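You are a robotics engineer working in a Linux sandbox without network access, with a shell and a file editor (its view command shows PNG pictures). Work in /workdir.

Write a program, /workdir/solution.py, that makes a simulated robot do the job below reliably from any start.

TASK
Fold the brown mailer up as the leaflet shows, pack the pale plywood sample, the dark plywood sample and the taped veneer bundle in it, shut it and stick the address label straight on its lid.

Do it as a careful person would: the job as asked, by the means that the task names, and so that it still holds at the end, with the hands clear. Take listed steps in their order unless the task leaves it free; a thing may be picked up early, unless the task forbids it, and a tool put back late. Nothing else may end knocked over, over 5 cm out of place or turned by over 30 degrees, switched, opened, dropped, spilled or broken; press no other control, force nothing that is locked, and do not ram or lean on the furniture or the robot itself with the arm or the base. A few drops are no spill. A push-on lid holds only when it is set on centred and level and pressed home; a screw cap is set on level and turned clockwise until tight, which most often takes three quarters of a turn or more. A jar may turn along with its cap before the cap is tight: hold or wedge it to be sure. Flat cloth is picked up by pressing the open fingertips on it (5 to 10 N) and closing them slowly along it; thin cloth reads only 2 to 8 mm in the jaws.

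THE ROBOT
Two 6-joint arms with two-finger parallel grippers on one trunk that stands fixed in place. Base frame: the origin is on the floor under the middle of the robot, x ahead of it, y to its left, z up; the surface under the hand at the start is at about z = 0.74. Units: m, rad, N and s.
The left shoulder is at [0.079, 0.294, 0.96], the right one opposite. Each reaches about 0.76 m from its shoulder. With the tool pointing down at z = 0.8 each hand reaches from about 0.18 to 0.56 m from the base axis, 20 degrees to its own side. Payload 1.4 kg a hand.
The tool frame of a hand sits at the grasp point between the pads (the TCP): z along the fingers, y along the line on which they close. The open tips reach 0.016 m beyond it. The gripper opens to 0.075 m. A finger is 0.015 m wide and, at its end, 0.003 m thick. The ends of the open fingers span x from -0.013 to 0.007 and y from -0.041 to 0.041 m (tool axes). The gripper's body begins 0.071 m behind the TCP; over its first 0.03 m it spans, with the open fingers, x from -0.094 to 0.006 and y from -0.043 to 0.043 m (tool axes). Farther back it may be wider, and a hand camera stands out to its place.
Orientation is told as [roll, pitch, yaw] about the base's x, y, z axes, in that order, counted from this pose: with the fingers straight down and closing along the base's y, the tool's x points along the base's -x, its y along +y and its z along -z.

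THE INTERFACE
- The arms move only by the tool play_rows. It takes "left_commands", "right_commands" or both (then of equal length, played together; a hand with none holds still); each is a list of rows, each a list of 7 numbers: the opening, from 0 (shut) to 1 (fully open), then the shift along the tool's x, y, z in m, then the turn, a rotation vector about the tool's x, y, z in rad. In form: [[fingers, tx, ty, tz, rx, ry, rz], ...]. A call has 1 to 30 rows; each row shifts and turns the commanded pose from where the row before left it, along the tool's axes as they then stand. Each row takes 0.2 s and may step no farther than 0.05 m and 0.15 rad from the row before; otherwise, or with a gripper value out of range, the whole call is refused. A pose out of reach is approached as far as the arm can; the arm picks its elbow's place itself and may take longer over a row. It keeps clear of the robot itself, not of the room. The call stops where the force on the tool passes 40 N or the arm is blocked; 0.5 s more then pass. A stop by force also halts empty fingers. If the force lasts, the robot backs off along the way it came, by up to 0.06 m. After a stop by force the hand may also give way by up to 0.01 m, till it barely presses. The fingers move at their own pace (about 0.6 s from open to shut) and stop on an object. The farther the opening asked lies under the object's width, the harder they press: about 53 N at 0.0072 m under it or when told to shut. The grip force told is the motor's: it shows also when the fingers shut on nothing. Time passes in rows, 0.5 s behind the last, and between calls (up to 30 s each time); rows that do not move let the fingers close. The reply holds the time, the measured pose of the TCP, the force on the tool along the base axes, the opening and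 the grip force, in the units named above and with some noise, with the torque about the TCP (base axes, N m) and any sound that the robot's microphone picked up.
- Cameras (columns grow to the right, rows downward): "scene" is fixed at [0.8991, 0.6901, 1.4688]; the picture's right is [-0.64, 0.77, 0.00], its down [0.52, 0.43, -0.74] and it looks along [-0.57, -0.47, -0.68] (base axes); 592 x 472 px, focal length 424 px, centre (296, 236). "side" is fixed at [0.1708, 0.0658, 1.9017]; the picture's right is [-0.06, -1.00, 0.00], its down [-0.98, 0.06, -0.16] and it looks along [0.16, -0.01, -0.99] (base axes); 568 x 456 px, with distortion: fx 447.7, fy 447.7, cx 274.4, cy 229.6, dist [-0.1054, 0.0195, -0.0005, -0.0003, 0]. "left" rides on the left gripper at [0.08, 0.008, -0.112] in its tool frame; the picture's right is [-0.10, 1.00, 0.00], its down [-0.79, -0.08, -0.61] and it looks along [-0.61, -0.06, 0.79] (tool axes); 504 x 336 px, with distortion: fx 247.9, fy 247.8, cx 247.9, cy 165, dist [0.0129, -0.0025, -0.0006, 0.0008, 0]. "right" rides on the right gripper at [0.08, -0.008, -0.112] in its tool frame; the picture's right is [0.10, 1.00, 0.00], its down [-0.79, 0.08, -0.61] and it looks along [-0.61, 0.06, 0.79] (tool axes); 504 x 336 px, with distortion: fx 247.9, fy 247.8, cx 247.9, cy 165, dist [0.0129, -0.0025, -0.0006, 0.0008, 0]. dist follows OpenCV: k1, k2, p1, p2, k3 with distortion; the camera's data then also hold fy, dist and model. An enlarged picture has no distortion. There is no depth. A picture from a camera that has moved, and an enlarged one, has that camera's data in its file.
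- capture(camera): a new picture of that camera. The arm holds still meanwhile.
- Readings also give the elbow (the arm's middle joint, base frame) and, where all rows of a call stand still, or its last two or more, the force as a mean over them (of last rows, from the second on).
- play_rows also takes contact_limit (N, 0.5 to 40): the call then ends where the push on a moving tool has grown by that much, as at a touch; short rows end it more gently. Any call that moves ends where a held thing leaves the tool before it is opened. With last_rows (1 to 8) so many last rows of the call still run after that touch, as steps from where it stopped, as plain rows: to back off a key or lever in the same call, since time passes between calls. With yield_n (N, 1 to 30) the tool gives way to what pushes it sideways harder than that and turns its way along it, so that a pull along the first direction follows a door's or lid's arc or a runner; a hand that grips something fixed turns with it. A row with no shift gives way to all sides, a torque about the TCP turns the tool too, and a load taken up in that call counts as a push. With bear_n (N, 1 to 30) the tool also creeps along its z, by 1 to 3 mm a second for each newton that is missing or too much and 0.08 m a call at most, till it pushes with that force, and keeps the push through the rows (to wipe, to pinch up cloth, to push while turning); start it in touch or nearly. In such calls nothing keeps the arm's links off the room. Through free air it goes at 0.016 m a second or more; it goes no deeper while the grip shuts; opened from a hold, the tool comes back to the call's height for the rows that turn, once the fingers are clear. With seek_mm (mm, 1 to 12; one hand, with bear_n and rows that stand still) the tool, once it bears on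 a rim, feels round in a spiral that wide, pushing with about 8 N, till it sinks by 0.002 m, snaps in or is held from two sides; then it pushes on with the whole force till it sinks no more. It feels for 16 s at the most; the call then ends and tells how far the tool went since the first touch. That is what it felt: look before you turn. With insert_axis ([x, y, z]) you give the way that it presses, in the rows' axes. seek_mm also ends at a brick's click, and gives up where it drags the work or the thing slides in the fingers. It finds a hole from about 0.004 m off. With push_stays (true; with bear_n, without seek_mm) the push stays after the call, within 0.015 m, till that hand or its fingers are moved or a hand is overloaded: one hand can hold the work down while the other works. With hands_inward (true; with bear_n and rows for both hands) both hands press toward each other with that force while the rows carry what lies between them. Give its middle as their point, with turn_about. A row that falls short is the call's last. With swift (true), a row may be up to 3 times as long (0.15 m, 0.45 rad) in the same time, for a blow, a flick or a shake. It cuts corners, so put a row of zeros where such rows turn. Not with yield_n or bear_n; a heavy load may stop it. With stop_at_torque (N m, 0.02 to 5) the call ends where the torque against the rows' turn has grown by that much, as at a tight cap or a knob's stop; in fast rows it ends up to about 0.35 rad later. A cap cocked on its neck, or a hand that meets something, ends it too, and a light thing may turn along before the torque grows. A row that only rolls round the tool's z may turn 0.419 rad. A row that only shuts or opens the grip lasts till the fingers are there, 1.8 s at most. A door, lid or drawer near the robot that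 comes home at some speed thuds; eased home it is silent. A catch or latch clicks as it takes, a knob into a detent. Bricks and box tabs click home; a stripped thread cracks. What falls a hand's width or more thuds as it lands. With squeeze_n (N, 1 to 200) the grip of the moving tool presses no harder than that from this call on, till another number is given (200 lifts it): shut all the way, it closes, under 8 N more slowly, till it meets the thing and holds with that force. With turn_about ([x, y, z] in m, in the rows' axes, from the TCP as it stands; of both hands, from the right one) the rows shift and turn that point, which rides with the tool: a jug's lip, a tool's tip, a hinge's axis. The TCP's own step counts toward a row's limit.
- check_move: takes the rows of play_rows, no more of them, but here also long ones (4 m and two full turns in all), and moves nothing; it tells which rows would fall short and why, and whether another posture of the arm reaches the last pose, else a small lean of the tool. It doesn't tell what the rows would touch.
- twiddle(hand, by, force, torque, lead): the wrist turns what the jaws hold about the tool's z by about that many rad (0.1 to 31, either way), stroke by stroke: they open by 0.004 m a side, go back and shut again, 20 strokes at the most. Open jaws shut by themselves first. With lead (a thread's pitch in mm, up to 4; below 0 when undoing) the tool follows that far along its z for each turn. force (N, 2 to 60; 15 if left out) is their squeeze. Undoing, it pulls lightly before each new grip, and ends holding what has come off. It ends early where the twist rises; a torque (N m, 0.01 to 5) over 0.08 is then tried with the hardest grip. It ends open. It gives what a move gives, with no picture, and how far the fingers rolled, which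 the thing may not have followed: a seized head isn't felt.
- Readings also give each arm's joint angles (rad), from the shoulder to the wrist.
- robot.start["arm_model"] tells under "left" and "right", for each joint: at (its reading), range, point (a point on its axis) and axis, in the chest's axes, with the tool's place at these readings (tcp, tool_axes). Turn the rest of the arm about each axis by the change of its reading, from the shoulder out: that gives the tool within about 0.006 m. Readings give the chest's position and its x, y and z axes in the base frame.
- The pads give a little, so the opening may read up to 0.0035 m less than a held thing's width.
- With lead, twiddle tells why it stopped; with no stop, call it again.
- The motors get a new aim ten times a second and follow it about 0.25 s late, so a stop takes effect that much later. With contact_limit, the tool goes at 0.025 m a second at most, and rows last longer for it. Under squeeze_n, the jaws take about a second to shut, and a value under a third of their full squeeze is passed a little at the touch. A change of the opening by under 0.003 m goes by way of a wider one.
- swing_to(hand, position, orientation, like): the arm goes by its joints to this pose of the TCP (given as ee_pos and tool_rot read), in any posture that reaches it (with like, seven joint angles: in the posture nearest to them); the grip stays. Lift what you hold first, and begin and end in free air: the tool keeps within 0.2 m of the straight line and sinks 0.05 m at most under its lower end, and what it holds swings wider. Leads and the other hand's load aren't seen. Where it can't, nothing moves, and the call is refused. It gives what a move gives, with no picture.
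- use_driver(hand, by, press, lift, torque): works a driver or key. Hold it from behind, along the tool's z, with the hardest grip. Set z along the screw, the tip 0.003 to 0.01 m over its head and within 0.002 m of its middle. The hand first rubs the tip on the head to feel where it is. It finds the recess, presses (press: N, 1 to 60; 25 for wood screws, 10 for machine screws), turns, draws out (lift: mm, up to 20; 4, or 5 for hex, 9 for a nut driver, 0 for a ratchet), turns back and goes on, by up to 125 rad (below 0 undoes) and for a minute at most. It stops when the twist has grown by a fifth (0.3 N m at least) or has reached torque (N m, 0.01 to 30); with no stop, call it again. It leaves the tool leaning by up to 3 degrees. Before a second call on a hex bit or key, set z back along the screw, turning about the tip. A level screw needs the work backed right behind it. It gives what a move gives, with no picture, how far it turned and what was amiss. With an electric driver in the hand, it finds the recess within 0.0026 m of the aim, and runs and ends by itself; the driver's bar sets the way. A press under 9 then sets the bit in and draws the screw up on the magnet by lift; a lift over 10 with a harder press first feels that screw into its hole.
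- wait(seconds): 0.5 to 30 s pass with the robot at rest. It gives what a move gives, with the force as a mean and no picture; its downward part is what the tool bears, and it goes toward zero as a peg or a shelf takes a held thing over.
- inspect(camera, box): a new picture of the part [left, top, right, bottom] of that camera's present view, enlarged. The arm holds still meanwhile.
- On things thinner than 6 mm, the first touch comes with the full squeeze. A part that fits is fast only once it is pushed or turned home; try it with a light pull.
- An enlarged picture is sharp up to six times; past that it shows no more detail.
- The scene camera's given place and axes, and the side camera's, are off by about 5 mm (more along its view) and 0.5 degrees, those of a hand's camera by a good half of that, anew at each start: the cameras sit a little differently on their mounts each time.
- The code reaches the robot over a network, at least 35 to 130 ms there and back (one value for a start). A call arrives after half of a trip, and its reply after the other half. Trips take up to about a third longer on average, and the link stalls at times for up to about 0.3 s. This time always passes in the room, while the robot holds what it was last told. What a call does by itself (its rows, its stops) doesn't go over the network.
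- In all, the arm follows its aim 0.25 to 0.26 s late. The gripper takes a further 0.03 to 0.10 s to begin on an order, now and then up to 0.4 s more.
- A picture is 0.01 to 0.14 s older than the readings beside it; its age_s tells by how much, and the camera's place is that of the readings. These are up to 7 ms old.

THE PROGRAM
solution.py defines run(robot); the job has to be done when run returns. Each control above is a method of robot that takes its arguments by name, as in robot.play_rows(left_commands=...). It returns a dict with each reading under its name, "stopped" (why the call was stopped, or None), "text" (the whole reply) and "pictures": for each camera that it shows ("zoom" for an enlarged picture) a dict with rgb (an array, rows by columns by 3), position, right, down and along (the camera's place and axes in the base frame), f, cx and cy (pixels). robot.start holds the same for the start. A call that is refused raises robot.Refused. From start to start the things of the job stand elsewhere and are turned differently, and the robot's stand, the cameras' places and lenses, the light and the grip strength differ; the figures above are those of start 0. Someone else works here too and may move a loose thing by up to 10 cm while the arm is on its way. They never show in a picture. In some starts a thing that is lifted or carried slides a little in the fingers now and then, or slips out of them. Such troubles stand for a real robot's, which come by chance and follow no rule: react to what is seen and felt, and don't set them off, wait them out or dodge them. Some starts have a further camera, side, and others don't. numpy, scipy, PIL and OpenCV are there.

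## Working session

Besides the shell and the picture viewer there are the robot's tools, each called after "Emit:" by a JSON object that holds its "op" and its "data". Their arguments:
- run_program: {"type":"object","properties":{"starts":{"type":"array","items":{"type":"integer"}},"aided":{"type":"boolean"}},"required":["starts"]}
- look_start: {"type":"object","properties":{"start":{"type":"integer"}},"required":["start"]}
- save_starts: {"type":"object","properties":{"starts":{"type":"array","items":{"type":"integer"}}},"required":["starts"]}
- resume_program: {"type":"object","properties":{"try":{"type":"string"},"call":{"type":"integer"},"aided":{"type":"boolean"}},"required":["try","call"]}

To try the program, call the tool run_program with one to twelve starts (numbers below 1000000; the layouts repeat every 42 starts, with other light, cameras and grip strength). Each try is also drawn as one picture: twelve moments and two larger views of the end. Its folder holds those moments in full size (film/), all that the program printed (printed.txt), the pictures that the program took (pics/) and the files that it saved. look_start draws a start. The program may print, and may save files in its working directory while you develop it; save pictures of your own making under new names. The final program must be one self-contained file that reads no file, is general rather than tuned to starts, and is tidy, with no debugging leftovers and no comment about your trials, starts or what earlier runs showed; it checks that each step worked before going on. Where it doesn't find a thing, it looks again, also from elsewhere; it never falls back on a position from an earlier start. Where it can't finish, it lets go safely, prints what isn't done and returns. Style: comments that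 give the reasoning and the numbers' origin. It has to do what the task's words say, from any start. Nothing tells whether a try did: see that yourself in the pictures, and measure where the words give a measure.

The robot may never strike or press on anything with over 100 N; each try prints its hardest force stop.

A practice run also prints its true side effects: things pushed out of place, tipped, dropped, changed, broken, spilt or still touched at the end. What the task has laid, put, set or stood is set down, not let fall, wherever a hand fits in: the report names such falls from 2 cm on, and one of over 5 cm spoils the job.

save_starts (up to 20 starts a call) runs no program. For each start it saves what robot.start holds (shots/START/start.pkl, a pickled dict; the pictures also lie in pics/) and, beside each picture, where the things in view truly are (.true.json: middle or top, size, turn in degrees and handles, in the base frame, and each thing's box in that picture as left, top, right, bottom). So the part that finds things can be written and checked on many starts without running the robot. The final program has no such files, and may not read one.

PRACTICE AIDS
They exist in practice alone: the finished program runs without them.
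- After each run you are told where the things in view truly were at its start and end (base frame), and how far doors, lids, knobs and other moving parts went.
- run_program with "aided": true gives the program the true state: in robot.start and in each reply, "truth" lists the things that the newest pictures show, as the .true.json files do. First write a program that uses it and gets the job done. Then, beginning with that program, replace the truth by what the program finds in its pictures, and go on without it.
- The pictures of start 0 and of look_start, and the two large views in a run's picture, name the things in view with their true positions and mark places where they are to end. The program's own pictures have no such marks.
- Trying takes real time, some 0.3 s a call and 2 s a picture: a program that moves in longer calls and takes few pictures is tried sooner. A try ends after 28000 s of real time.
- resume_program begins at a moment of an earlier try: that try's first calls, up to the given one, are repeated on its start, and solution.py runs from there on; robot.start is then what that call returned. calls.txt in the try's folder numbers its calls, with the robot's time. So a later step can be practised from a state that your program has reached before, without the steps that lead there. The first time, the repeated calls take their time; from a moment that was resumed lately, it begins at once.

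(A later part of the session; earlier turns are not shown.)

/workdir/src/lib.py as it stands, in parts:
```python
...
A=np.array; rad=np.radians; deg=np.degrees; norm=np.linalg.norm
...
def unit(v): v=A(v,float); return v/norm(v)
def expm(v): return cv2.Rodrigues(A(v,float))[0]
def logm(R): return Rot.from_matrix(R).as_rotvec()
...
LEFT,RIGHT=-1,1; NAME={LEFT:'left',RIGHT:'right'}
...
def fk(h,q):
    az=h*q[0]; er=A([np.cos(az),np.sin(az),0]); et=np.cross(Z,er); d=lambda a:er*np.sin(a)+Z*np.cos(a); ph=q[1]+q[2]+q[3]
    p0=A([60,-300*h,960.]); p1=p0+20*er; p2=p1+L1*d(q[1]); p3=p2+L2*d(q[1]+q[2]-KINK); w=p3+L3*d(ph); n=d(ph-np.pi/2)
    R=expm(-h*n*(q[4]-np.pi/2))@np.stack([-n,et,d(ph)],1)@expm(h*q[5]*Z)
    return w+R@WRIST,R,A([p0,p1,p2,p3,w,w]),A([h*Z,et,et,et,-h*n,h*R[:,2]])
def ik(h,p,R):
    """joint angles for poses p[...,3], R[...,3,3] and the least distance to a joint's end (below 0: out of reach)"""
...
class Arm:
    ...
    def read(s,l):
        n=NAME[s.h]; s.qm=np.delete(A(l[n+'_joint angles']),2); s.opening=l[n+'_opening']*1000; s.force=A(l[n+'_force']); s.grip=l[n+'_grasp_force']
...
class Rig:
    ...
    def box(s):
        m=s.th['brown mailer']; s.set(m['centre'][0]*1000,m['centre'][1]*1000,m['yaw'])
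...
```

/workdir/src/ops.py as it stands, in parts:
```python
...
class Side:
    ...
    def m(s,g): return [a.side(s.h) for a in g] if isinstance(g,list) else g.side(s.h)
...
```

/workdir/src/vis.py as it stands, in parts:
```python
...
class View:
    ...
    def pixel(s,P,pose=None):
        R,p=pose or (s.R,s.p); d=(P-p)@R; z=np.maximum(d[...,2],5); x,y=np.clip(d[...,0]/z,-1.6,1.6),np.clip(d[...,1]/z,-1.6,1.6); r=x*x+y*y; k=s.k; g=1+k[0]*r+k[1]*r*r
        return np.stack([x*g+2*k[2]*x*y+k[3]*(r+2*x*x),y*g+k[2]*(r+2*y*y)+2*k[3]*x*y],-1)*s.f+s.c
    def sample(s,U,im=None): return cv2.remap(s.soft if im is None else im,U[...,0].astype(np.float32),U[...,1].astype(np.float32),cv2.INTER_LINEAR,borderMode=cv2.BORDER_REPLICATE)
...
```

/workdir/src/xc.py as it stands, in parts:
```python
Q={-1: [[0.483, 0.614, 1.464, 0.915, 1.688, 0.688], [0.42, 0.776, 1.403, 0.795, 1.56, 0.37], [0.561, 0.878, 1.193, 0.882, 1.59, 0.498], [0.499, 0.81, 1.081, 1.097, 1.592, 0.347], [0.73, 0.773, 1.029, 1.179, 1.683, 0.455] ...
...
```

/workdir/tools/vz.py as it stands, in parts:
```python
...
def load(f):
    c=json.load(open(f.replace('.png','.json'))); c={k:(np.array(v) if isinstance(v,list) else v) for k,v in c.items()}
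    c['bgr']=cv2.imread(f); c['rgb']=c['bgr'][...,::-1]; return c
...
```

View /workdir/view/s.png

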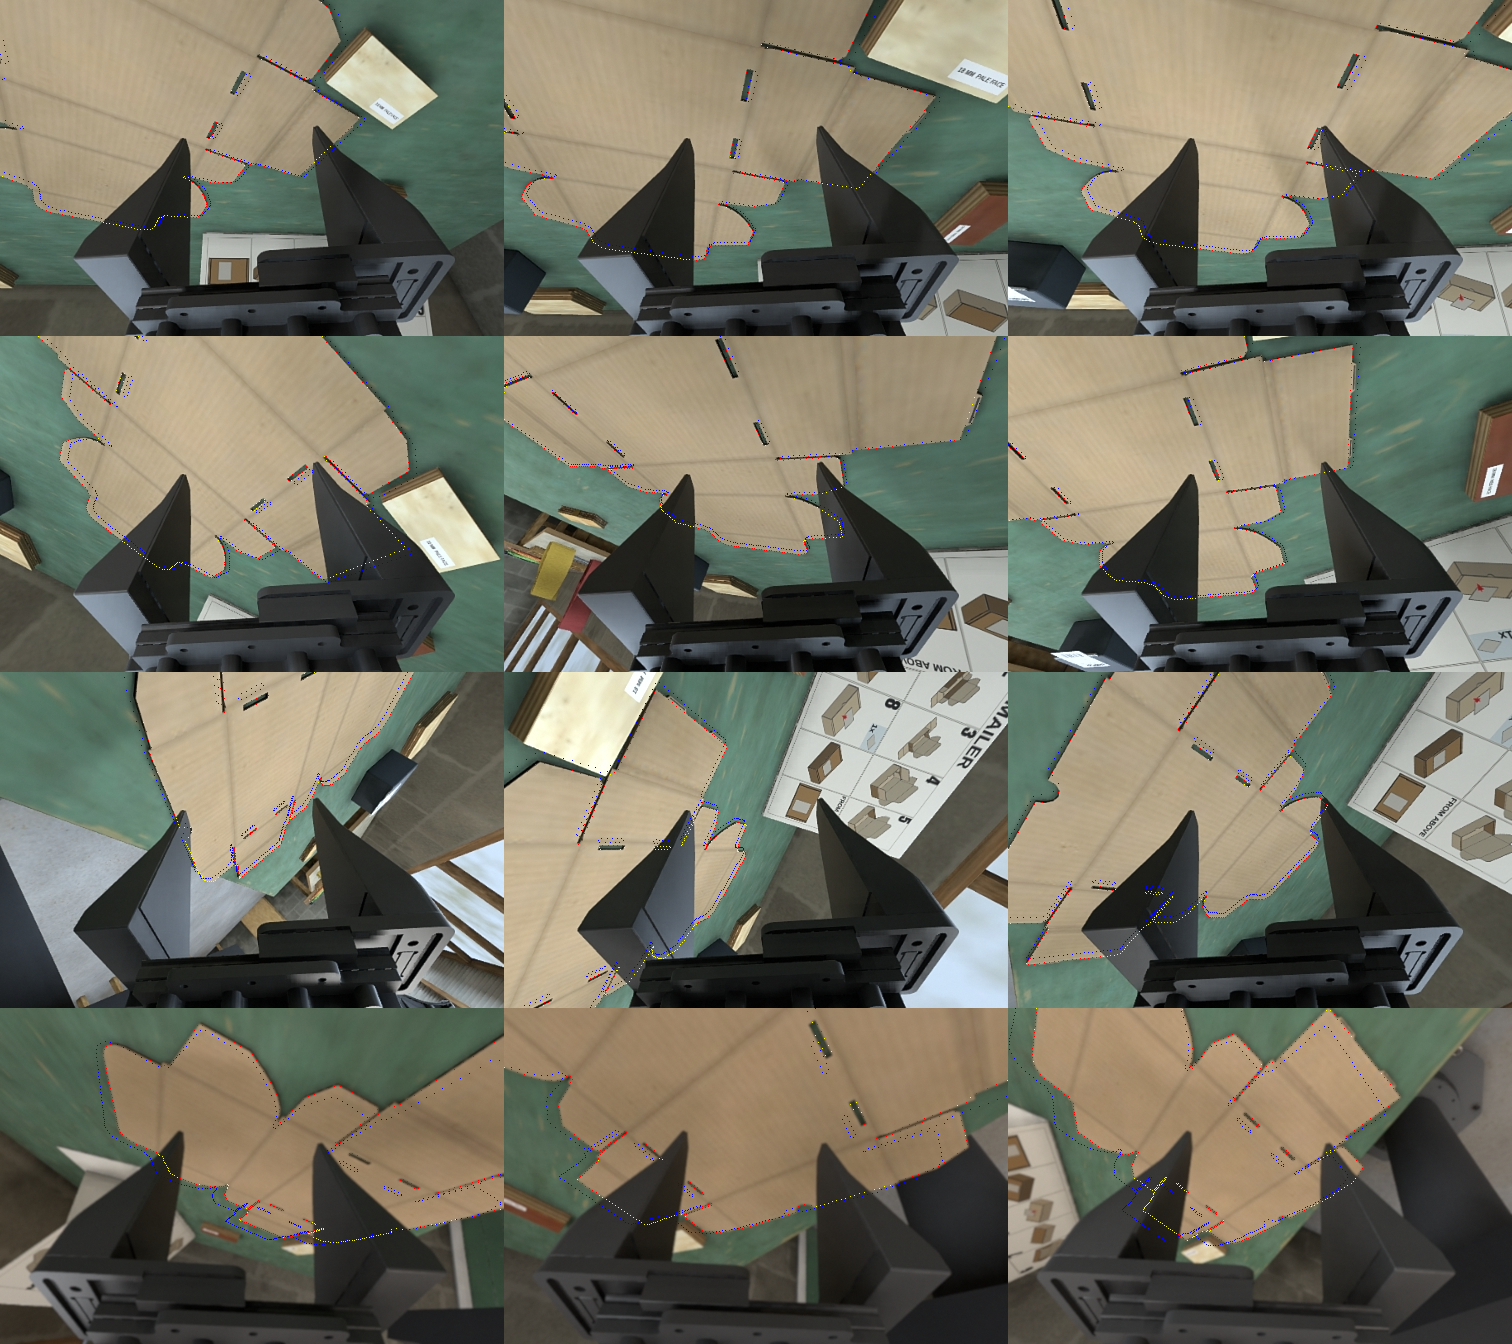

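```bash
cd /workdir; cat > tools/cal2.py <<'EOF'
exec(open('/workdir/tools/pl.py').read()); exec(open('/workdir/src/vis.py').read())
from scipy.optimize import least_squares
np.set_printoptions(precision=2)
OUT=pickle.load(open('tools/pnp.pkl','rb'))
def mount(s,h):
    st=pickle.load(open(f'shots/33/start.pkl','rb')); v=View(st['pictures'][NAME[h]]); p,R,_,_=fk(h,np.delete(A(st[NAME[h]+'_joint angles']),2)); return R.T@v.R,R.T@(v.p-p)
def grav(h,q):
    p,R,O,W=fk(h,q); ms=[(1,(O[1]+O[2])/2,1.2),(2,(O[2]+O[3])/2,1.0),(3,O[4],.5),(5,p+R@A([-44,0,-90.]),.9)]
    return A([sum(np.cross(c-O[j],-Z*m*9.81)@W[j] for k,c,m in ms if k>=j) for j in range(6)])/1000
DATA={}
for s,rows in OUT.items():
    for h in NAME:
        Rm,pm=mount(s,h); L=[]
        for cam,R0,p0,R,p,H,n,e,st in rows:
            if cam!=NAME[h]: continue
            Rt=R0@Rm.T; q,_=ik(h,p0-Rt@pm,Rt); L.append(dict(q=q,R=R,p=p,H=H,piv=p0+R0@A([0,0,150.]),g=grav(h,q),play=st[h]['play']/DEAD,dq=q-st[h]['q'],e=e,n=n))
        DATA[s,h]=(Rm,pm,L)
def model(h,Rm,pm,d,x):
    q=d['q']+x[:6]+x[12:18]*d['g']+x[18:24]*d['play']+x[24:30]*np.tanh(d['g']/.1); p,R,_,_=fk(h,q)
    return R@expm(x[6:9])@Rm,p+R@(pm+x[9:12])
def fit(s,sig,use=None,box=(1,.005)):
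    def res(x,raw=False):
        o=[]; Q=expm([0,0,x[-1]]); c=A([448,-4,740.])
        for i,h in enumerate(NAME):
            Rm,pm,L=DATA[s,h]
            for k,d in enumerate(L):
                R,p=model(h,Rm,pm,d,x[30*i:30*i+30]*sig); R=Q@R; p=c+Q@(p-c)+[x[-3],x[-2],0]
                w=logm(R@d['R'].T); e=np.r_[w,p-d['p']-np.cross(w,d['p']-d['piv'])]
                if raw: o.append(np.r_[deg(w),e[3:]])
                elif use is None or k in use: o.append(np.linalg.cholesky(np.linalg.inv(np.linalg.inv(d['H'])+np.diag(A([.001]*3+[.3]*3)**2))).T@e)
        return A(o) if raw else np.r_[np.concatenate(o),x[:60],x[60:62]/box[0],x[62]/box[1]]
    r=least_squares(res,np.zeros(63),loss='soft_l1',f_scale=2,max_nfev=8); return r.x,res(r.x,True),r.cost
if __name__=='__main__':
  base=np.r_[rad([3]*6),rad([.3]*3),[3]*3]; z=np.full(6,1e-9)
  for name,sig in(('off',np.r_[base,z,z,z]),('off+flex',np.r_[base,[.003]*3,[.02]*3,z,z]),('off+flex+play',np.r_[base,[.003]*3,[.02]*3,rad([.3]*6),z]),('all',np.r_[base,[.003]*3,[.02]*3,rad([.3]*6),rad([.3]*6)])):
    for s in OUT:
        x,r,c=fit(s,sig); print(name,s,round(c),'rms',np.sqrt((r**2).mean(0)),'box',x[60:62],deg(x[62]).round(2))
        if name=='all':
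            for i in(0,1): y=x[30*i:30*i+30]*sig; print('   off',deg(y[:6]),'mnt',deg(y[6:9]),y[9:12],'\n      flex',y[12:18]*1000,'play',deg(y[18:24]),'gs',deg(y[24:30]))
EOF
time python3 tools/cal2.py
```

```text
off 33 1129 rms [0.36 0.53 0.22 3.59 1.91 1.36] box [-0.11 -0.02] -1.49
off 75 586 rms [0.22 0.13 0.19 1.81 1.17 1.15] box [-0.57 -1.41] -1.15
off 117 2337 rms [0.67 0.85 0.45 5.46 4.05 2.45] box [-0.01 -0.01] -2.24
off 159 1542 rms [0.4  0.43 0.49 3.48 1.98 1.85] box [-0.21 -0.03] -0.92
off+flex 33 944 rms [0.29 0.44 0.21 3.1  1.81 1.26] box [-0.15 -0.04] -1.35
off+flex 75 463 rms [0.21 0.23 0.18 1.44 1.17 0.91] box [-0.21 -0.77] -0.9
off+flex 117 2333 rms [0.67 0.83 0.44 5.42 4.09 2.61] box [-0.01 -0.01] -2.24
off+flex 159 1606 rms [0.48 0.58 0.28 3.91 2.18 1.84] box [-0.12 -0.  ] -1.68
off+flex+play 33 1072 rms [0.34 0.54 0.2  3.6  1.88 1.31] box [-0.11 -0.02] -1.5
off+flex+play 75 372 rms [0.17 0.23 0.13 1.38 1.04 0.94] box [-0.32 -0.66] -0.86
off+flex+play 117 2380 rms [0.68 0.84 0.44 5.39 4.16 2.59] box [-0.01 -0.01] -2.19
off+flex+play 159 1547 rms [0.48 0.58 0.28 3.77 2.21 1.81] box [-0.12  0.  ] -1.74
all 33 1066 rms [0.34 0.54 0.2  3.6  1.88 1.31] box [-0.11 -0.02] -1.51
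   off [-0.72 -0.35  0.42  0.76 -0.11  0.52] mnt [ 0.    0.04 -0.01] [ 0.9   0.29 -0.15] 
      flex [-0.    0.12  0.22  0.46  1.42  0.  ] play [-0.06 -0.01 -0.02  0.01 -0.02  0.  ] gs [ 0.   -0.    0.    0.01  0.03  0.  ]
   off [-0.5  -0.62  0.56 -1.55 -0.09  3.23] mnt [ 0.03 -0.    0.05] [ 0.47 -0.63 -0.04] 
      flex [ 0.   -0.08  0.05 -2.11  2.05 -0.  ] play [-0.01  0.01 -0.03  0.01 -0.01 -0.  ] gs [-0.   -0.01  0.01 -0.02  0.02  0.  ]
all 75 359 rms [0.16 0.24 0.13 1.36 1.03 0.92] box [-0.28 -0.63] -0.85
   off [-0.61  0.18 -0.51  0.84 -0.01  0.09] mnt [-0.26  0.08  0.02] [-0.93 -1.02 -0.95] 
      flex [ 0.    0.18  0.5   6.87 -1.79 -0.  ] play [-0.16 -0.06  0.01  0.   -0.08 -0.08] gs [ 0.    0.   -0.01  0.02  0.08  0.  ]
   off [ 0.08 -2.59  2.91 -3.68  0.14  4.24] mnt [ 0.15 -0.39  0.05] [-5.03 -0.14  1.21] 
      flex [-0.    2.13  0.35 -8.97  6.41 -0.  ] play [-0.05 -0.03 -0.03 -0.07 -0.01 -0.  ] gs [ 0.   -0.03  0.03 -0.04  0.12 -0.  ]
all 117 2379 rms [0.68 0.84 0.44 5.39 4.17 2.59] box [-0.01 -0.01] -2.19
   off [-0.68  0.18  0.37  0.66  0.4   1.23] mnt [ 0.    0.01 -0.01] [-0.01 -0.27 -0.04] 
      flex [-0.   -0.06  0.09  1.25 -0.05  0.  ] play [-0.03 -0.02  0.01  0.    0.   -0.  ] gs [ 0.    0.    0.    0.01  0.   -0.  ]
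   off [-0.71 -0.78 -0.22 -0.18 -0.04  1.32] mnt [-0.    0.    0.01] [ 0.22 -0.   -0.14] 
      flex [ 0.   -0.39 -0.11 -0.23  0.27  0.  ] play [ 0.    0.01 -0.01 -0.   -0.   -0.  ] gs [-0.   -0.01 -0.   -0.    0.   -0.  ]
all 159 1581 rms [0.48 0.58 0.3  3.83 2.19 1.82] box [-0.12  0.  ] -1.71
   off [-1.04 -1.06  0.56  1.17  0.16  1.07] mnt [-0.04  0.01 -0.02] [ 0.69  0.52 -0.49] 
      flex [ 0.    0.13  0.31 -0.64  1.57  0.  ] play [-0.    0.02 -0.05  0.01 -0.02 -0.01] gs [ 0.   -0.01  0.01  0.02  0.03 -0.  ]
   off [-0.25 -0.98  0.35 -0.92 -0.15  2.96] mnt [-0.02  0.    0.02] [ 0.53  0.41 -0.28] 
      flex [ 0.    0.13  0.03 -1.02  1.48  0.  ] play [ 0.01  0.03 -0.03  0.   -0.02 -0.  ] gs [ 0.   -0.01  0.   -0.01  0.01 -0.  ]
real	1m45.861s
user	1m56.604s
sys	0m0.140s
```

```bash
cd /workdir; python3 - <<'EOF'
s=open('tools/cal2.py').read()
s=s.replace("    r=least_squares(res,np.zeros(63),loss='soft_l1',f_scale=2,max_nfev=8); return r.x,res(r.x,True),r.cost","""    x=np.zeros(63); hs=np.r_[np.full(62,1e-3),1e-6]
    for it in range(2):
        r=res(x); J=np.stack([(res(x+e*h)-r)/h for e,h in zip(np.eye(63),hs)],1); w=np.ones(len(r)); 
        for k in range(6): dx=-np.linalg.solve(J.T@(J*w[:,None]),J.T@(w*r)); w=1/np.sqrt(1+((r+J@dx)/2)**2); w[-63:]=1
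        x=x+dx
    return x,res(x,True),(np.minimum(res(x)**2,9)).sum()""")
open('tools/cal2.py','w').write(s)
EOF
time python3 tools/cal2.py
```

```text
off 33 818 rms [0.17 0.1  0.16 0.93 0.93 0.81] box [-4.15 -9.52] -1.86
off 75 806 rms [0.19 0.1  0.16 0.9  0.93 0.72] box [-3.39 -9.72] -1.86
off 117 838 rms [0.19 0.13 0.18 0.89 0.99 0.8 ] box [-3.63 -9.35] -1.81
off 159 896 rms [0.2  0.14 0.19 0.98 0.98 0.74] box [-4.26 -9.46] -1.79
off+flex 33 742 rms [0.14 0.14 0.15 0.96 0.94 0.77] box [-2.12 -7.41] -1.61
off+flex 75 705 rms [0.14 0.14 0.16 0.9  0.88 0.66] box [-1.23 -7.61] -1.62
off+flex 117 771 rms [0.17 0.14 0.18 0.93 0.95 0.72] box [-2.05 -7.07] -1.54
off+flex 159 783 rms [0.17 0.18 0.19 0.97 0.95 0.63] box [-2.03 -7.04] -1.53
off+flex+play 33 483 rms [0.11 0.12 0.11 0.89 0.61 0.68] box [-3.5  -7.55] -1.52
off+flex+play 75 461 rms [0.11 0.13 0.11 0.84 0.62 0.56] box [-2.58 -7.93] -1.56
off+flex+play 117 542 rms [0.13 0.13 0.13 0.89 0.65 0.68] box [-3.43 -7.33] -1.49
off+flex+play 159 595 rms [0.13 0.16 0.15 0.9  0.67 0.58] box [-3.42 -7.3 ] -1.48
all 33 470 rms [0.11 0.13 0.11 0.88 0.62 0.67] box [-3.41 -7.35] -1.49
   off [-1.4  -0.33  0.12  0.77  0.01 -0.18] mnt [ 0.24  0.   -0.06] [ 2.92  2.83 -1.93] 
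      flex [ 0.    0.72  0.07  7.49 -4.69  0.  ] play [-0.16 -0.08  0.02 -0.02 -0.05 -0.05] gs [ 0.   -0.    0.   -0.08  0.14  0.  ]
   off [ 0.78 -1.53  1.2  -2.77  0.24  4.48] mnt [0.05 0.03 0.13] [ 1.31 -3.84  0.41] 
      flex [ 0.    1.49 -1.12  0.51  4.03  0.  ] play [-0.06 -0.03 -0.02 -0.   -0.03 -0.01] gs [ 0.   -0.02  0.01  0.13  0.11  0.  ]
all 75 445 rms [0.11 0.13 0.11 0.83 0.64 0.55] box [-2.45 -7.68] -1.53
   off [-1.44 -0.32 -0.01  0.92 -0.04 -0.02] mnt [-0.33  0.05  0.02] [-0.34 -1.01 -1.69] 
      flex [ 0.    0.61  0.64  7.37 -6.5   0.  ] play [-0.16 -0.07  0.02 -0.   -0.07 -0.06] gs [ 0.   -0.   -0.   -0.23  0.17  0.  ]
   off [ 0.87 -1.47  1.25 -2.72  0.29  4.25] mnt [ 0.08 -0.38  0.06] [-4.59 -0.72  4.15] 
      flex [ 0.    1.39 -1.07 -1.11  5.22  0.  ] play [-0.06 -0.02 -0.03 -0.02 -0.04 -0.03] gs [ 0.   -0.01  0.01  0.11  0.13  0.  ]
all 117 510 rms [0.13 0.13 0.14 0.86 0.66 0.68] box [-3.24 -7.  ] -1.45
   off [-1.3  -0.23 -0.02  0.68  0.1   0.12] mnt [-0.46  0.11  0.07] [ 0.78 -3.1  -0.07] 
      flex [  0.     0.57   0.31   8.18 -10.17   0.  ] play [-0.15 -0.07  0.02 -0.   -0.09 -0.06] gs [ 0.   -0.   -0.   -0.01  0.18  0.  ]
   off [ 0.76 -1.77  1.73 -2.77  0.23  4.03] mnt [ 0.1  -0.23  0.05] [ 4.98 -0.57 -2.93] 
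      flex [ 0.    1.91 -3.26  1.82  0.41  0.  ] play [-0.07 -0.03 -0.04 -0.02 -0.07 -0.04] gs [ 0.   -0.02  0.02  0.19  0.18  0.  ]
all 159 576 rms [0.13 0.16 0.16 0.91 0.69 0.57] box [-3.33 -6.9 ] -1.44
   off [-1.33 -0.25  0.15  0.69  0.04  0.21] mnt [-0.47 -0.11 -0.08] [ 4.31  3.6  -7.44] 
      flex [  0.     0.61  -0.19   5.47 -11.64   0.  ] play [-0.14 -0.06 -0.01 -0.07 -0.07 -0.09] gs [ 0.   -0.    0.    0.06  0.23  0.  ]
   off [ 0.8  -1.54  1.34 -2.69  0.27  4.44] mnt [-0.01  0.26  0.01] [ 1.09  1.3  -3.19] 
      flex [ 0.    1.54 -1.5  -1.34  5.82  0.  ] play [-0.07 -0.02 -0.04 -0.02 -0.05 -0.01] gs [ 0.   -0.02  0.01  0.09  0.13  0.  ]
real	0m31.931s
user	0m35.648s
sys	0m0.116s
```

```bash
cd /workdir; cat > tools/cal3.py <<'EOF'
exec(open('/workdir/tools/cal2.py').read().split('def model')[0])
N=30+6+15
def model(h,Rm,pm,d,x):
    q=d['q']+x[:6]+x[12:18]*d['g']+x[18:24]*d['play']+x[24:30]*np.tanh(d['g']/.1); p,R,O,W=fk(h,q)
    er=unit(O[1]-O[0]); et=W[1]; u=[unit(O[2]-O[1]),unit(O[3]-O[2]),unit(O[4]-O[3])]; y=x[36:]
    p=p+er*y[0]+et*y[1]+u[0]*y[2]+u[1]*y[3]+u[2]*y[4]+R@A([y[5],y[6],0])*0+np.cross(W[4],W[5])*y[7]
    for ax,o,a in((W[5],O[5],0),(np.cross(W[4],W[5]),O[5],y[8]),(u[2],O[4],y[9]),(u[1],O[3],y[10]),(np.cross(u[1],et),O[3],y[11]),(u[0],O[2],y[12]),(np.cross(u[0],et),O[2],y[13]),(er,O[1],y[14])):
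        Q=expm(ax*a); p=o+Q@(p-o); R=Q@R
    Q=expm(x[30:33]); p=O[0]+Q@(p-O[0])+x[33:36]; R=Q@R
    return R@expm(x[6:9])@Rm,p+R@(pm+x[9:12])
def fit(s,h,sig,use=None):
    Rm,pm,L=DATA[s,h]; act=np.nonzero(sig)[0]; Ws=[np.linalg.cholesky(np.linalg.inv(np.linalg.inv(d['H'])+np.diag(A([.0005]*3+[.15]*3)**2))).T for d in L]
    def full(x): y=np.zeros(N); y[act]=x*sig[act]; return y
    def res(x,raw=False):
        o=[]
        for k,d in enumerate(L):
            R,p=model(h,Rm,pm,d,full(x)); w=logm(R@d['R'].T); e=np.r_[w,p-d['p']-np.cross(w,d['p']-d['piv'])]
            if raw: o.append(np.r_[deg(w),e[3:]])
            elif use is None or k in use: o.append(Ws[k]@e)
        return A(o) if raw else np.r_[np.concatenate(o),x]
    n=len(act); x=np.zeros(n)
    for it in range(2):
        r=res(x); J=np.stack([(res(x+e*1e-3)-r)/1e-3 for e in np.eye(n)],1); w=np.ones(len(r))
        for k in range(6): dx=-np.linalg.solve(J.T@(J*w[:,None]),J.T@(w*r)); w=1/np.sqrt(1+((r+J@dx)/2)**2); w[-n:]=1
        x=x+dx
    return full(x),res(x,True),(np.minimum(res(x)**2,9)).sum()
base=np.r_[rad([3]*6),rad([.3]*3),[3]*3]; z=np.zeros(6); flex=np.r_[0,.003,.003,.02,.02,0]; play=rad([.2]*6); gs=rad([0,0,0,.2,.2,0]); br=rad([1]*3); bt=[8]*3; ll=[3]*8; tw=rad([.5]*7)
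if __name__=='__main__':
  for name,sig in(('off+bt',np.r_[base,z,z,z,br*0,bt,[0]*15]),('+flex play',np.r_[base,flex,play,gs,br*0,bt,[0]*15]),('+br',np.r_[base,flex,play,gs,br,bt,[0]*15]),('+ll',np.r_[base,flex,play,gs,br,bt,ll,tw*0]),('+tw',np.r_[base,flex,play,gs,br,bt,ll,tw])):
    for s in (33,117):
      for h in NAME:
        y,r,c=fit(s,h,sig); print(name,s,h,round(c),'rms',np.sqrt((r**2).mean(0)))
        if name in('+flex play','+tw'): print('   off',deg(y[:6]),'mnt',deg(y[6:9]),y[9:12],'\n      flex',y[12:18]*1000,'play',deg(y[18:24]),'gs',deg(y[24:30]),'\n     base',deg(y[30:33]),y[33:36],y[36:44],deg(y[44:]))
EOF
time python3 tools/cal3.py
```

```text
off+bt 33 -1 433 rms [0.21 0.12 0.18 0.79 1.07 0.73]
off+bt 33 1 432 rms [0.17 0.1  0.14 0.53 0.81 0.65]
off+bt 117 -1 435 rms [0.21 0.13 0.17 0.66 1.03 0.7 ]
off+bt 117 1 488 rms [0.21 0.18 0.17 0.48 0.93 0.72]
+flex play 33 -1 156 rms [0.15 0.09 0.1  0.55 0.64 0.57]
   off [ 0.48 -0.51  0.33  0.68 -0.09  0.16] mnt [ 0.17  0.06 -0.05] [ 2.5   2.25 -0.79] 
      flex [ 0.    0.7  -0.3   6.54 -2.97  0.  ] play [-0.15 -0.06  0.   -0.02 -0.05 -0.06] gs [0.   0.   0.   0.03 0.19 0.  ] 
     base [0. 0. 0.] [6.54 6.5  0.09] [0. 0. 0. 0. 0. 0. 0. 0.] [0. 0. 0. 0. 0. 0. 0.]
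+flex play 33 1 241 rms [0.16 0.09 0.08 0.52 0.53 0.51]
   off [-0.37 -0.19 -0.52 -2.33  0.24  4.79] mnt [0.09 0.11 0.12] [ 0.6  -3.52  2.3 ] 
      flex [ 0.    0.47 -0.35  3.88  2.26  0.  ] play [-0.11 -0.03 -0.01 -0.   -0.07 -0.02] gs [0.   0.   0.   0.14 0.05 0.  ] 
     base [0. 0. 0.] [-15.35  -2.55   0.55] [0. 0. 0. 0. 0. 0. 0. 0.] [0. 0. 0. 0. 0. 0. 0.]
+flex play 117 -1 186 rms [0.12 0.1  0.11 0.42 0.61 0.54]
   off [ 0.5  -0.32  0.19  0.54  0.03  0.43] mnt [-0.52  0.15  0.07] [ 0.5  -3.57  0.74] 
      flex [ 0.    0.48  0.15  6.68 -8.71  0.  ] play [-0.14 -0.05  0.01  0.   -0.08 -0.07] gs [0.   0.   0.   0.07 0.2  0.  ] 
     base [0. 0. 0.] [6.37 6.03 0.33] [0. 0. 0. 0. 0. 0. 0. 0.] [0. 0. 0. 0. 0. 0. 0.]
+flex play 117 1 294 rms [0.19 0.14 0.11 0.46 0.49 0.66]
   off [-0.36 -0.63  0.18 -2.03  0.22  4.33] mnt [ 0.17 -0.15  0.04] [ 4.43 -0.29 -1.27] 
      flex [ 0.    1.2  -4.09  7.09 -1.61  0.  ] play [-0.12 -0.05 -0.03 -0.02 -0.1  -0.04] gs [0.   0.   0.   0.18 0.09 0.  ] 
     base [0. 0. 0.] [-15.24  -2.31  -1.04] [0. 0. 0. 0. 0. 0. 0. 0.] [0. 0. 0. 0. 0. 0. 0.]
+br 33 -1 91 rms [0.1  0.07 0.07 0.44 0.5  0.42]
+br 33 1 138 rms [0.1  0.06 0.07 0.41 0.39 0.35]
+br 117 -1 156 rms [0.11 0.08 0.1  0.35 0.54 0.42]
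+br 117 1 222 rms [0.12 0.09 0.11 0.38 0.38 0.55]
+ll 33 -1 49 rms [0.06 0.06 0.06 0.26 0.24 0.32]
+ll 33 1 92 rms [0.07 0.04 0.07 0.22 0.3  0.23]
+ll 117 -1 118 rms [0.09 0.06 0.09 0.26 0.38 0.4 ]
+ll 117 1 185 rms [0.11 0.08 0.11 0.31 0.38 0.43]
+tw 33 -1 45 rms [0.06 0.06 0.06 0.25 0.27 0.33]
   off [ 0.27 -0.32  0.4   0.72 -0.27  0.15] mnt [ 0.3   0.   -0.05] [2.98 2.49 0.15] 
      flex [ 0.    0.93 -0.3   3.36  6.49  0.  ] play [-0.14 -0.05 -0.02 -0.04 -0.05 -0.04] gs [0.   0.   0.   0.15 0.09 0.  ] 
     base [ 0.08 -0.59 -0.03] [ 3.19  7.02 -0.9 ] [ 1.31 -0.87  2.05  1.62  0.09  0.    0.   -0.13] [-0.09 -0.07 -0.01 -0.06 -0.01 -0.07  0.04]
+tw 33 1 81 rms [0.06 0.04 0.06 0.2  0.31 0.23]
   off [-0.24 -0.34 -0.65 -2.37  0.1   4.95] mnt [0.04 0.09 0.12] [ 0.74 -3.49  3.47] 
      flex [ 0.    0.79  1.39  3.2  12.51  0.  ] play [-0.12 -0.03 -0.01  0.   -0.08 -0.01] gs [ 0.    0.    0.    0.05 -0.09  0.  ] 
     base [-0.16 -0.38 -0.03] [-17.52  -4.21   0.99] [ 0.03 -0.18  1.21  3.28 -0.28  0.    0.   -0.62] [-0.06 -0.12  0.03 -0.08 -0.05 -0.09 -0.07]
+tw 117 -1 111 rms [0.08 0.05 0.1  0.27 0.4  0.41]
   off [ 0.12 -0.59  0.54  0.47 -0.46  0.45] mnt [-0.45  0.11  0.07] [ 0.98 -3.47  1.54] 
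      flex [ 0.    0.98  0.08  6.47 -2.29  0.  ] play [-0.13 -0.04 -0.01  0.   -0.08 -0.06] gs [0.   0.   0.   0.12 0.14 0.  ] 
     base [ 0.1  -0.44 -0.01] [3.39 5.76 0.83] [ 1.52 -2.09  1.3   1.78  1.11  0.    0.   -0.73] [-0.13 -0.01 -0.   -0.16  0.05 -0.19  0.19]
+tw 117 1 177 rms [0.1  0.08 0.1  0.32 0.4  0.38]
   off [-0.08 -0.34  0.07 -2.23  0.2   4.36] mnt [ 0.07 -0.2   0.05] [ 4.64 -0.37 -0.3 ] 
      flex [ 0.    1.08 -2.35  7.06  7.01  0.  ] play [-0.12 -0.04 -0.03 -0.   -0.1  -0.05] gs [0.   0.   0.   0.09 0.04 0.  ] 
     base [-0.06 -0.47 -0.01] [-16.61  -3.69   0.67] [-0.06 -1.2   0.33  2.6   0.18  0.    0.   -1.59] [-0.11  0.03 -0.02 -0.12 -0.17 -0.12  0.05]
real	0m18.546s
user	0m18.663s
sys	0m0.076s
```

```bash
cd /workdir
python3 - <<'EOF'
exec(open('/workdir/tools/pl.py').read()); exec(open('/workdir/src/vis.py').read())
np.set_printoptions(precision=2)
ims=[]
for s in range(0,44,3):
    st=pickle.load(open(f'shots/{s}/start.pkl','rb'))
    for h in (RIGHT,):
        v=View(st['pictures'][NAME[h]]); p,R,_,_=fk(h,np.delete(A(st[NAME[h]+'_joint angles']),2)); print(s,v.rgb.shape,v.f,v.c,R.T@(v.p-p),(R.T@v.R)[:,2],st['right_opening'],list(st['pictures']))
        ims.append(cv2.resize(st['pictures'][NAME[h]]['rgb'][...,::-1],(378,252)))
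cv2.imwrite('view/s.png',np.vstack([np.hstack(ims[i:i+5]) for i in(0,5,10)]))
EOF
```

```text
0 (336, 504, 3) [247.9 247.8] [247.9 165. ] [  80.31   -8.39 -111.63] [-0.61  0.06  0.79] 0.075 ['scene', 'right', 'left', 'side']
3 (336, 504, 3) [247.9 247.8] [247.9 165. ] [  79.98   -7.48 -112.  ] [-0.61  0.06  0.79] 0.0752 ['scene', 'right', 'left', 'side']
6 (336, 504, 3) [247.9 247.8] [247.9 165. ] [  80.82   -7.83 -111.87] [-0.61  0.06  0.79] 0.0748 ['scene', 'right', 'left', 'side']
9 (336, 504, 3) [247.9 247.8] [247.9 165. ] [  79.49   -8.08 -111.66] [-0.61  0.06  0.79] 0.0752 ['scene', 'right', 'left', 'side']
12 (336, 504, 3) [247.9 247.8] [247.9 165. ] [  80.17   -7.84 -111.5 ] [-0.61  0.06  0.79] 0.075 ['scene', 'right', 'left', 'side']
15 (336, 504, 3) [247.9 247.8] [247.9 165. ] [  79.98   -8.25 -111.95] [-0.61  0.06  0.79] 0.075 ['scene', 'right', 'left', 'side']
18 (336, 504, 3) [247.9 247.8] [247.9 165. ] [  80.25   -8.22 -111.99] [-0.61  0.06  0.79] 0.075 ['scene', 'right', 'left', 'side']
21 (336, 504, 3) [247.9 247.8] [247.9 165. ] [  80.1    -8.24 -112.03] [-0.61  0.06  0.79] 0.0748 ['scene', 'right', 'left', 'side']
24 (336, 504, 3) [247.9 247.8] [247.9 165. ] [  79.9    -8.12 -111.73] [-0.61  0.06  0.79] 0.0751 ['scene', 'right', 'left', 'side']
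27 (336, 504, 3) [247.9 247.8] [247.9 165. ] [  79.81   -7.87 -111.77] [-0.61  0.06  0.79] 0.0751 ['scene', 'right', 'left', 'side']
30 (336, 504, 3) [247.9 247.8] [247.9 165. ] [  80.17   -8.16 -111.89] [-0.61  0.06  0.79] 0.0749 ['scene', 'right', 'left', 'side']
33 (336, 504, 3) [247.9 247.8] [247.9 165. ] [  80.32   -7.69 -111.87] [-0.61  0.06  0.79] 0.0749 ['scene', 'right', 'left', 'side']
36 (336, 504, 3) [247.9 247.8] [247.9 165. ] [  80.03   -7.83 -112.03] [-0.61  0.06  0.79] 0.0753 ['scene', 'right', 'left', 'side']
39 (336, 504, 3) [247.9 247.8] [247.9 165. ] [  79.83   -7.36 -111.78] [-0.61  0.06  0.79] 0.0748 ['scene', 'right', 'left', 'side']
42 (336, 504, 3) [247.9 247.8] [247.9 165. ] [  79.82   -8.55 -112.13] [-0.61  0.06  0.79] 0.0751 ['scene', 'right', 'left', 'side']
```

View /workdir/view/s.png

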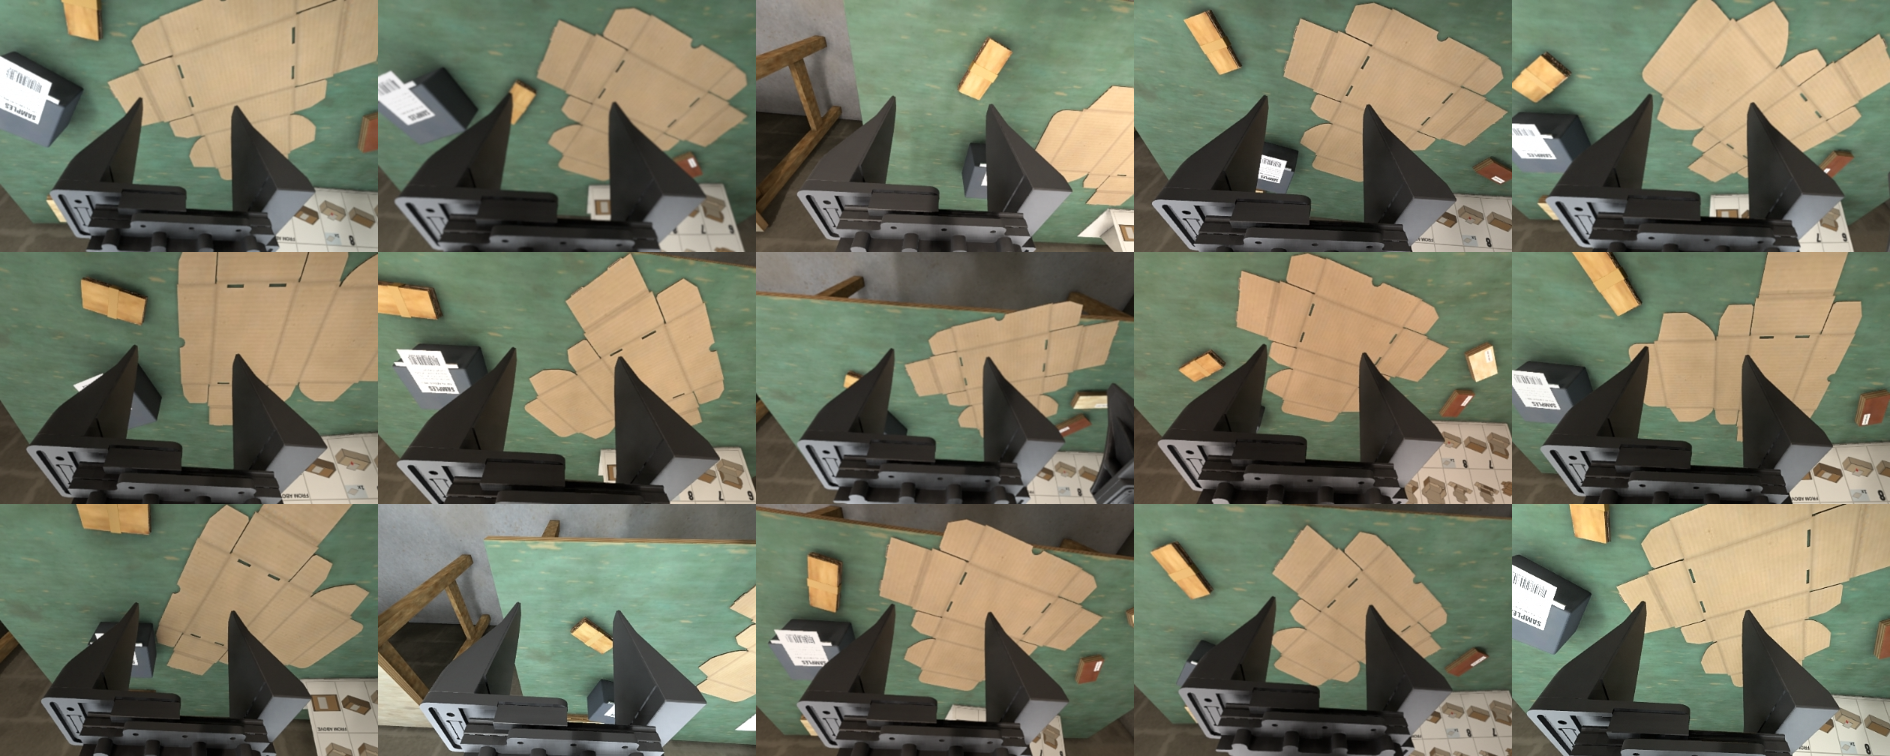

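```bash
cd /workdir; cat > tools/fing.py <<'EOF'
exec(open('/workdir/tools/pl.py').read()); exec(open('/workdir/src/vis.py').read())
np.set_printoptions(precision=2)
V=[];MT={h:[] for h in NAME}
for s in range(44):
    st=pickle.load(open(f'shots/{s}/start.pkl','rb'))
    for h in NAME:
        v=View(st['pictures'][NAME[h]]); p,R,_,_=fk(h,np.delete(A(st[NAME[h]+'_joint angles']),2)); MT[h].append((R.T@v.R,R.T@(v.p-p))); V.append((h,v))
for h in NAME:
    Rm=Rot.from_matrix([m[0] for m in MT[h]]).mean().as_matrix(); pm=np.mean([m[1] for m in MT[h]],0); MT[h]=(Rm,pm); print(h,Rm.round(4).tolist(),pm)
# control: inner edge (x,z) on the jaw face, outer edge (thickness at z), apex
IN=A([(2,16),(-7,16),(-12,12),(-20,2),(-33,-12),(-45,-25),(-60,-38.)]); OUTZ=A([14,5,-5,-15,-30,-45.]); OUTT=A([3.2,5,7,9.5,14,21.]); 
def curves(y):
    nI=np.c_[-np.gradient(IN[:,1]),np.gradient(IN[:,0])]; nI/=norm(nI,axis=1)[:,None]; I=IN+nI*y[:7,None]; o=[]
    for s in(1,-1):
        for C in(np.c_[I[:,0],np.full(7,37.5*s),I[:,1]],np.c_[np.full(6,4.),s*(37.5+OUTT+y[7:13]),OUTZ][::-1],A([[4,s*39.6,16+y[13]],[4,s*38.4,16+y[13]]])):
            for a,b in zip(C,C[1:]):
                k=4
                for u in (np.arange(k)+.5)/k: o.append(np.r_[a+(b-a)*u,unit(b-a)*s])
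    return A(o)
def fitm(h,v,C,x=None):
    Rm,pm=MT[h]; pose=lambda x:(expm(x[:3])@Rm,pm+x[3:]); P=C[:,:3]; x=np.zeros(6); prior=np.diag(1/A([.005]*3+[3]*3)**2); lum=v.soft.max(-1)
    for L in(16,10,6,3,3):
        U=v.pixel(P,pose(x)); t=v.pixel(P+C[:,3:],pose(x))-U; n=SG*t[:,::-1]*[1,-1]/norm(t,axis=1)[:,None]
        o=np.arange(-L-3,L+3.1,.5); W=U[:,None]+o[:,None]*n[:,None]; l=v.sample(W,lum); c=v.sample(W); sat=(c.max(-1)-c.min(-1))/(c.max(-1)+10)
        g=(l[:,8:-4]-l[:,4:-8]); oo=o[6:-6]; ok=(sat[:,12:]>.16)&(l[:,12:]>1.4*l[:,2:-10])
        sc=np.where(ok,g,0)*np.exp(-.5*(oo/L)**2); j=np.clip(sc.argmax(1),1,len(oo)-2); i=np.arange(len(j)); good=sc[i,j]>8
        a,b,cc=g[i,j-1],g[i,j],g[i,j+1]; d=oo[j]+.5*np.clip(.5*(a-cc)/np.minimum(a-2*b+cc,-1e-6),-1,1); E=U+d[:,None]*n
        for it in range(4):
            res=lambda x,P=P:((v.pixel(P[good],pose(x))-E[good])*n[good]).sum(1)
            r=res(x); J=np.stack([(res(x+e*k)-r)/k for e,k in zip(np.eye(6),[1e-4]*3+[.01]*3)],1)
            sg=max(.7,L/4); w=1/(1+(r/sg)**2)**1.5/sg**2; H=J.T@(J*w[:,None])+prior; x=x-np.linalg.solve(H,J.T@(w*r)+prior@x)
    return x,res,J,w,H,prior,pose
SG=1; y=np.zeros(14); h,v=V[0]; C=curves(y); U=v.pixel(C[:,:3],MT[h]); t=v.pixel(C[:,:3]+C[:,3:],MT[h])-U; SG=np.sign(t[10,1]*(250-U[10,0])); print(SG)
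for rnd in range(5):
    C=curves(y); Cs=[curves(y+e*.01) for e in np.eye(14)]; HH=np.eye(14)*.1; gg=np.zeros(14); xs=[]; es=[]; dbg=[]
    for h,v in V:
        x,res,J,w,H,prior,pose=fitm(h,v,C); r=res(x); K=np.stack([(res(x,c[:,:3])-r)/.01 for c in Cs],1); B=K.T@(J*w[:,None]); Hi=np.linalg.inv(H)
        HH+=K.T@(K*w[:,None])-B@Hi@B.T; gg+=K.T@(w*r)-B@Hi@(J.T@(w*r)+prior@x); xs.append(x); es.append((np.median(abs(r)),len(r)))
        if len(dbg)<6:
            im=cv2.resize(v.rgb[100:290,80:430,::-1].astype(np.uint8),None,fx=2,fy=2,interpolation=cv2.INTER_CUBIC)
            for u in v.pixel(C[:,:3],pose(x)): cv2.circle(im,tuple(int(k) for k in((u-[80,100])*2+.5).round()),1,(0,0,255),-1)
            dbg.append(im)
    y=y-np.linalg.solve(HH,gg); xs=A(xs); print(y,np.median(es,0),'\n ',deg(xs[:,:3]).mean(0),xs[:,3:].mean(0),deg(xs[:,:3]).std(0),xs[:,3:].std(0))
cv2.imwrite('view/s.png',np.vstack([np.hstack(dbg[i:i+2]) for i in(0,2,4)]))
nI=np.c_[-np.gradient(IN[:,1]),np.gradient(IN[:,0])]; nI/=norm(nI,axis=1)[:,None]; print((IN+nI*y[:7,None]).round(1).tolist(),OUTZ,OUTT+y[7:13],16+y[13])
for s in(33,75,117,159):
    D=pickle.load(open(f'runs/035_start{s}/cal.pkl','rb'))
    for h in NAME:
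        xs=A([fitm(h,View(d[1]),C)[0] for d in D if d[0]==NAME[h]][::3]); print(s,h,deg(xs[:,:3]).mean(0),xs[:,3:].mean(0),xs[:,3:].std(0))
EOF
time python3 tools/fing.py
```

```text
-1 [[-0.098, -0.7873, -0.6088], [0.9952, -0.0777, -0.0597], [-0.0003, -0.6117, 0.7911]] [  79.99    7.74 -111.2 ]
1 [[0.0969, -0.7871, -0.6092], [0.9953, 0.0763, 0.0597], [-0.0005, -0.6121, 0.7908]] [  80.1    -7.91 -111.82]
-1.0
[ 1.44  1.88  2.65  1.91  5.13  6.56  5.25  0.11 -0.04 -0.4  -0.11  1.62  0.76 -0.54] [ 0.45 86.  ] 
  [-0.02  0.18  0.  ] [-3.25  0.16  1.84] [0.11 0.1  0.09] [2.31 1.56 3.05]
[ 1.43  1.7   2.42  1.62  4.94  7.44 10.57 -0.19 -0.31 -0.71 -0.69  1.27  0.5  -1.22] [ 0.12 87.5 ] 
  [-0.04  0.04  0.  ] [-2.33  0.11  0.25] [0.12 0.09 0.11] [2.44 1.57 3.01]
[ 1.92  1.97  2.52  1.72  4.99  7.73 12.44 -0.45 -0.57 -0.95 -1.12  0.85  0.09 -1.92] [ 0.11 87.5 ] 
  [-0.03 -0.03 -0.  ] [-2.55  0.11  0.27] [0.12 0.09 0.11] [2.43 1.57 3.  ]
[ 2.3   2.26  2.63  1.82  5.07  7.88 12.87 -0.64 -0.75 -1.1  -1.42  0.55 -0.2  -2.45] [ 0.1 88. ] 
  [-0.03 -0.04 -0.  ] [-2.74  0.11 -0.15] [0.12 0.09 0.12] [2.43 1.57 3.  ]
[ 2.53  2.44  2.7   1.89  5.13  7.97 12.99 -0.76 -0.85 -1.17 -1.58  0.39 -0.36 -2.74] [ 0.1 88. ] 
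  [-0.03 -0.04 -0.  ] [-2.87  0.11 -0.49] [0.12 0.09 0.12] [2.41 1.56 3.  ]
[[2.0, 13.5], [-6.3, 13.7], [-10.0, 10.2], [-18.6, 0.8], [-29.2, -15.5], [-39.5, -30.7], [-51.5, -47.8]] [ 14.   5.  -5. -15. -30. -45.] [ 2.44  4.15  5.83  7.92 14.39 20.64] 13.255363880211382
33 -1 [ 0.14 -0.06 -0.03] [ 0.4   2.37 -1.81] [0.14 0.12 0.09]
33 1 [-0.01 -0.02  0.1 ] [-1.63 -3.09  0.7 ] [0.37 0.13 0.45]
75 -1 [-0.19 -0.03  0.17] [-2.94 -0.87 -1.83] [0.09 0.07 0.06]
75 1 [ 0.03 -0.16 -0.02] [-7.9  -0.44  4.74] [0.1  0.11 0.06]
117 -1 [-0.22  0.06  0.15] [-1.6  -3.01  0.17] [0.16 0.13 0.12]
117 1 [ 0.03 -0.07 -0.19] [ 1.43 -0.43 -2.26] [0.29 0.1  0.36]
159 -1 [-0.21 -0.15  0.01] [ 1.44  3.88 -7.16] [0.08 0.07 0.17]
159 1 [-0.03  0.15  0.01] [-1.91  1.94 -1.69] [0.19 0.11 0.08]
real	0m19.979s
user	0m17.168s
sys	0m2.917s
```

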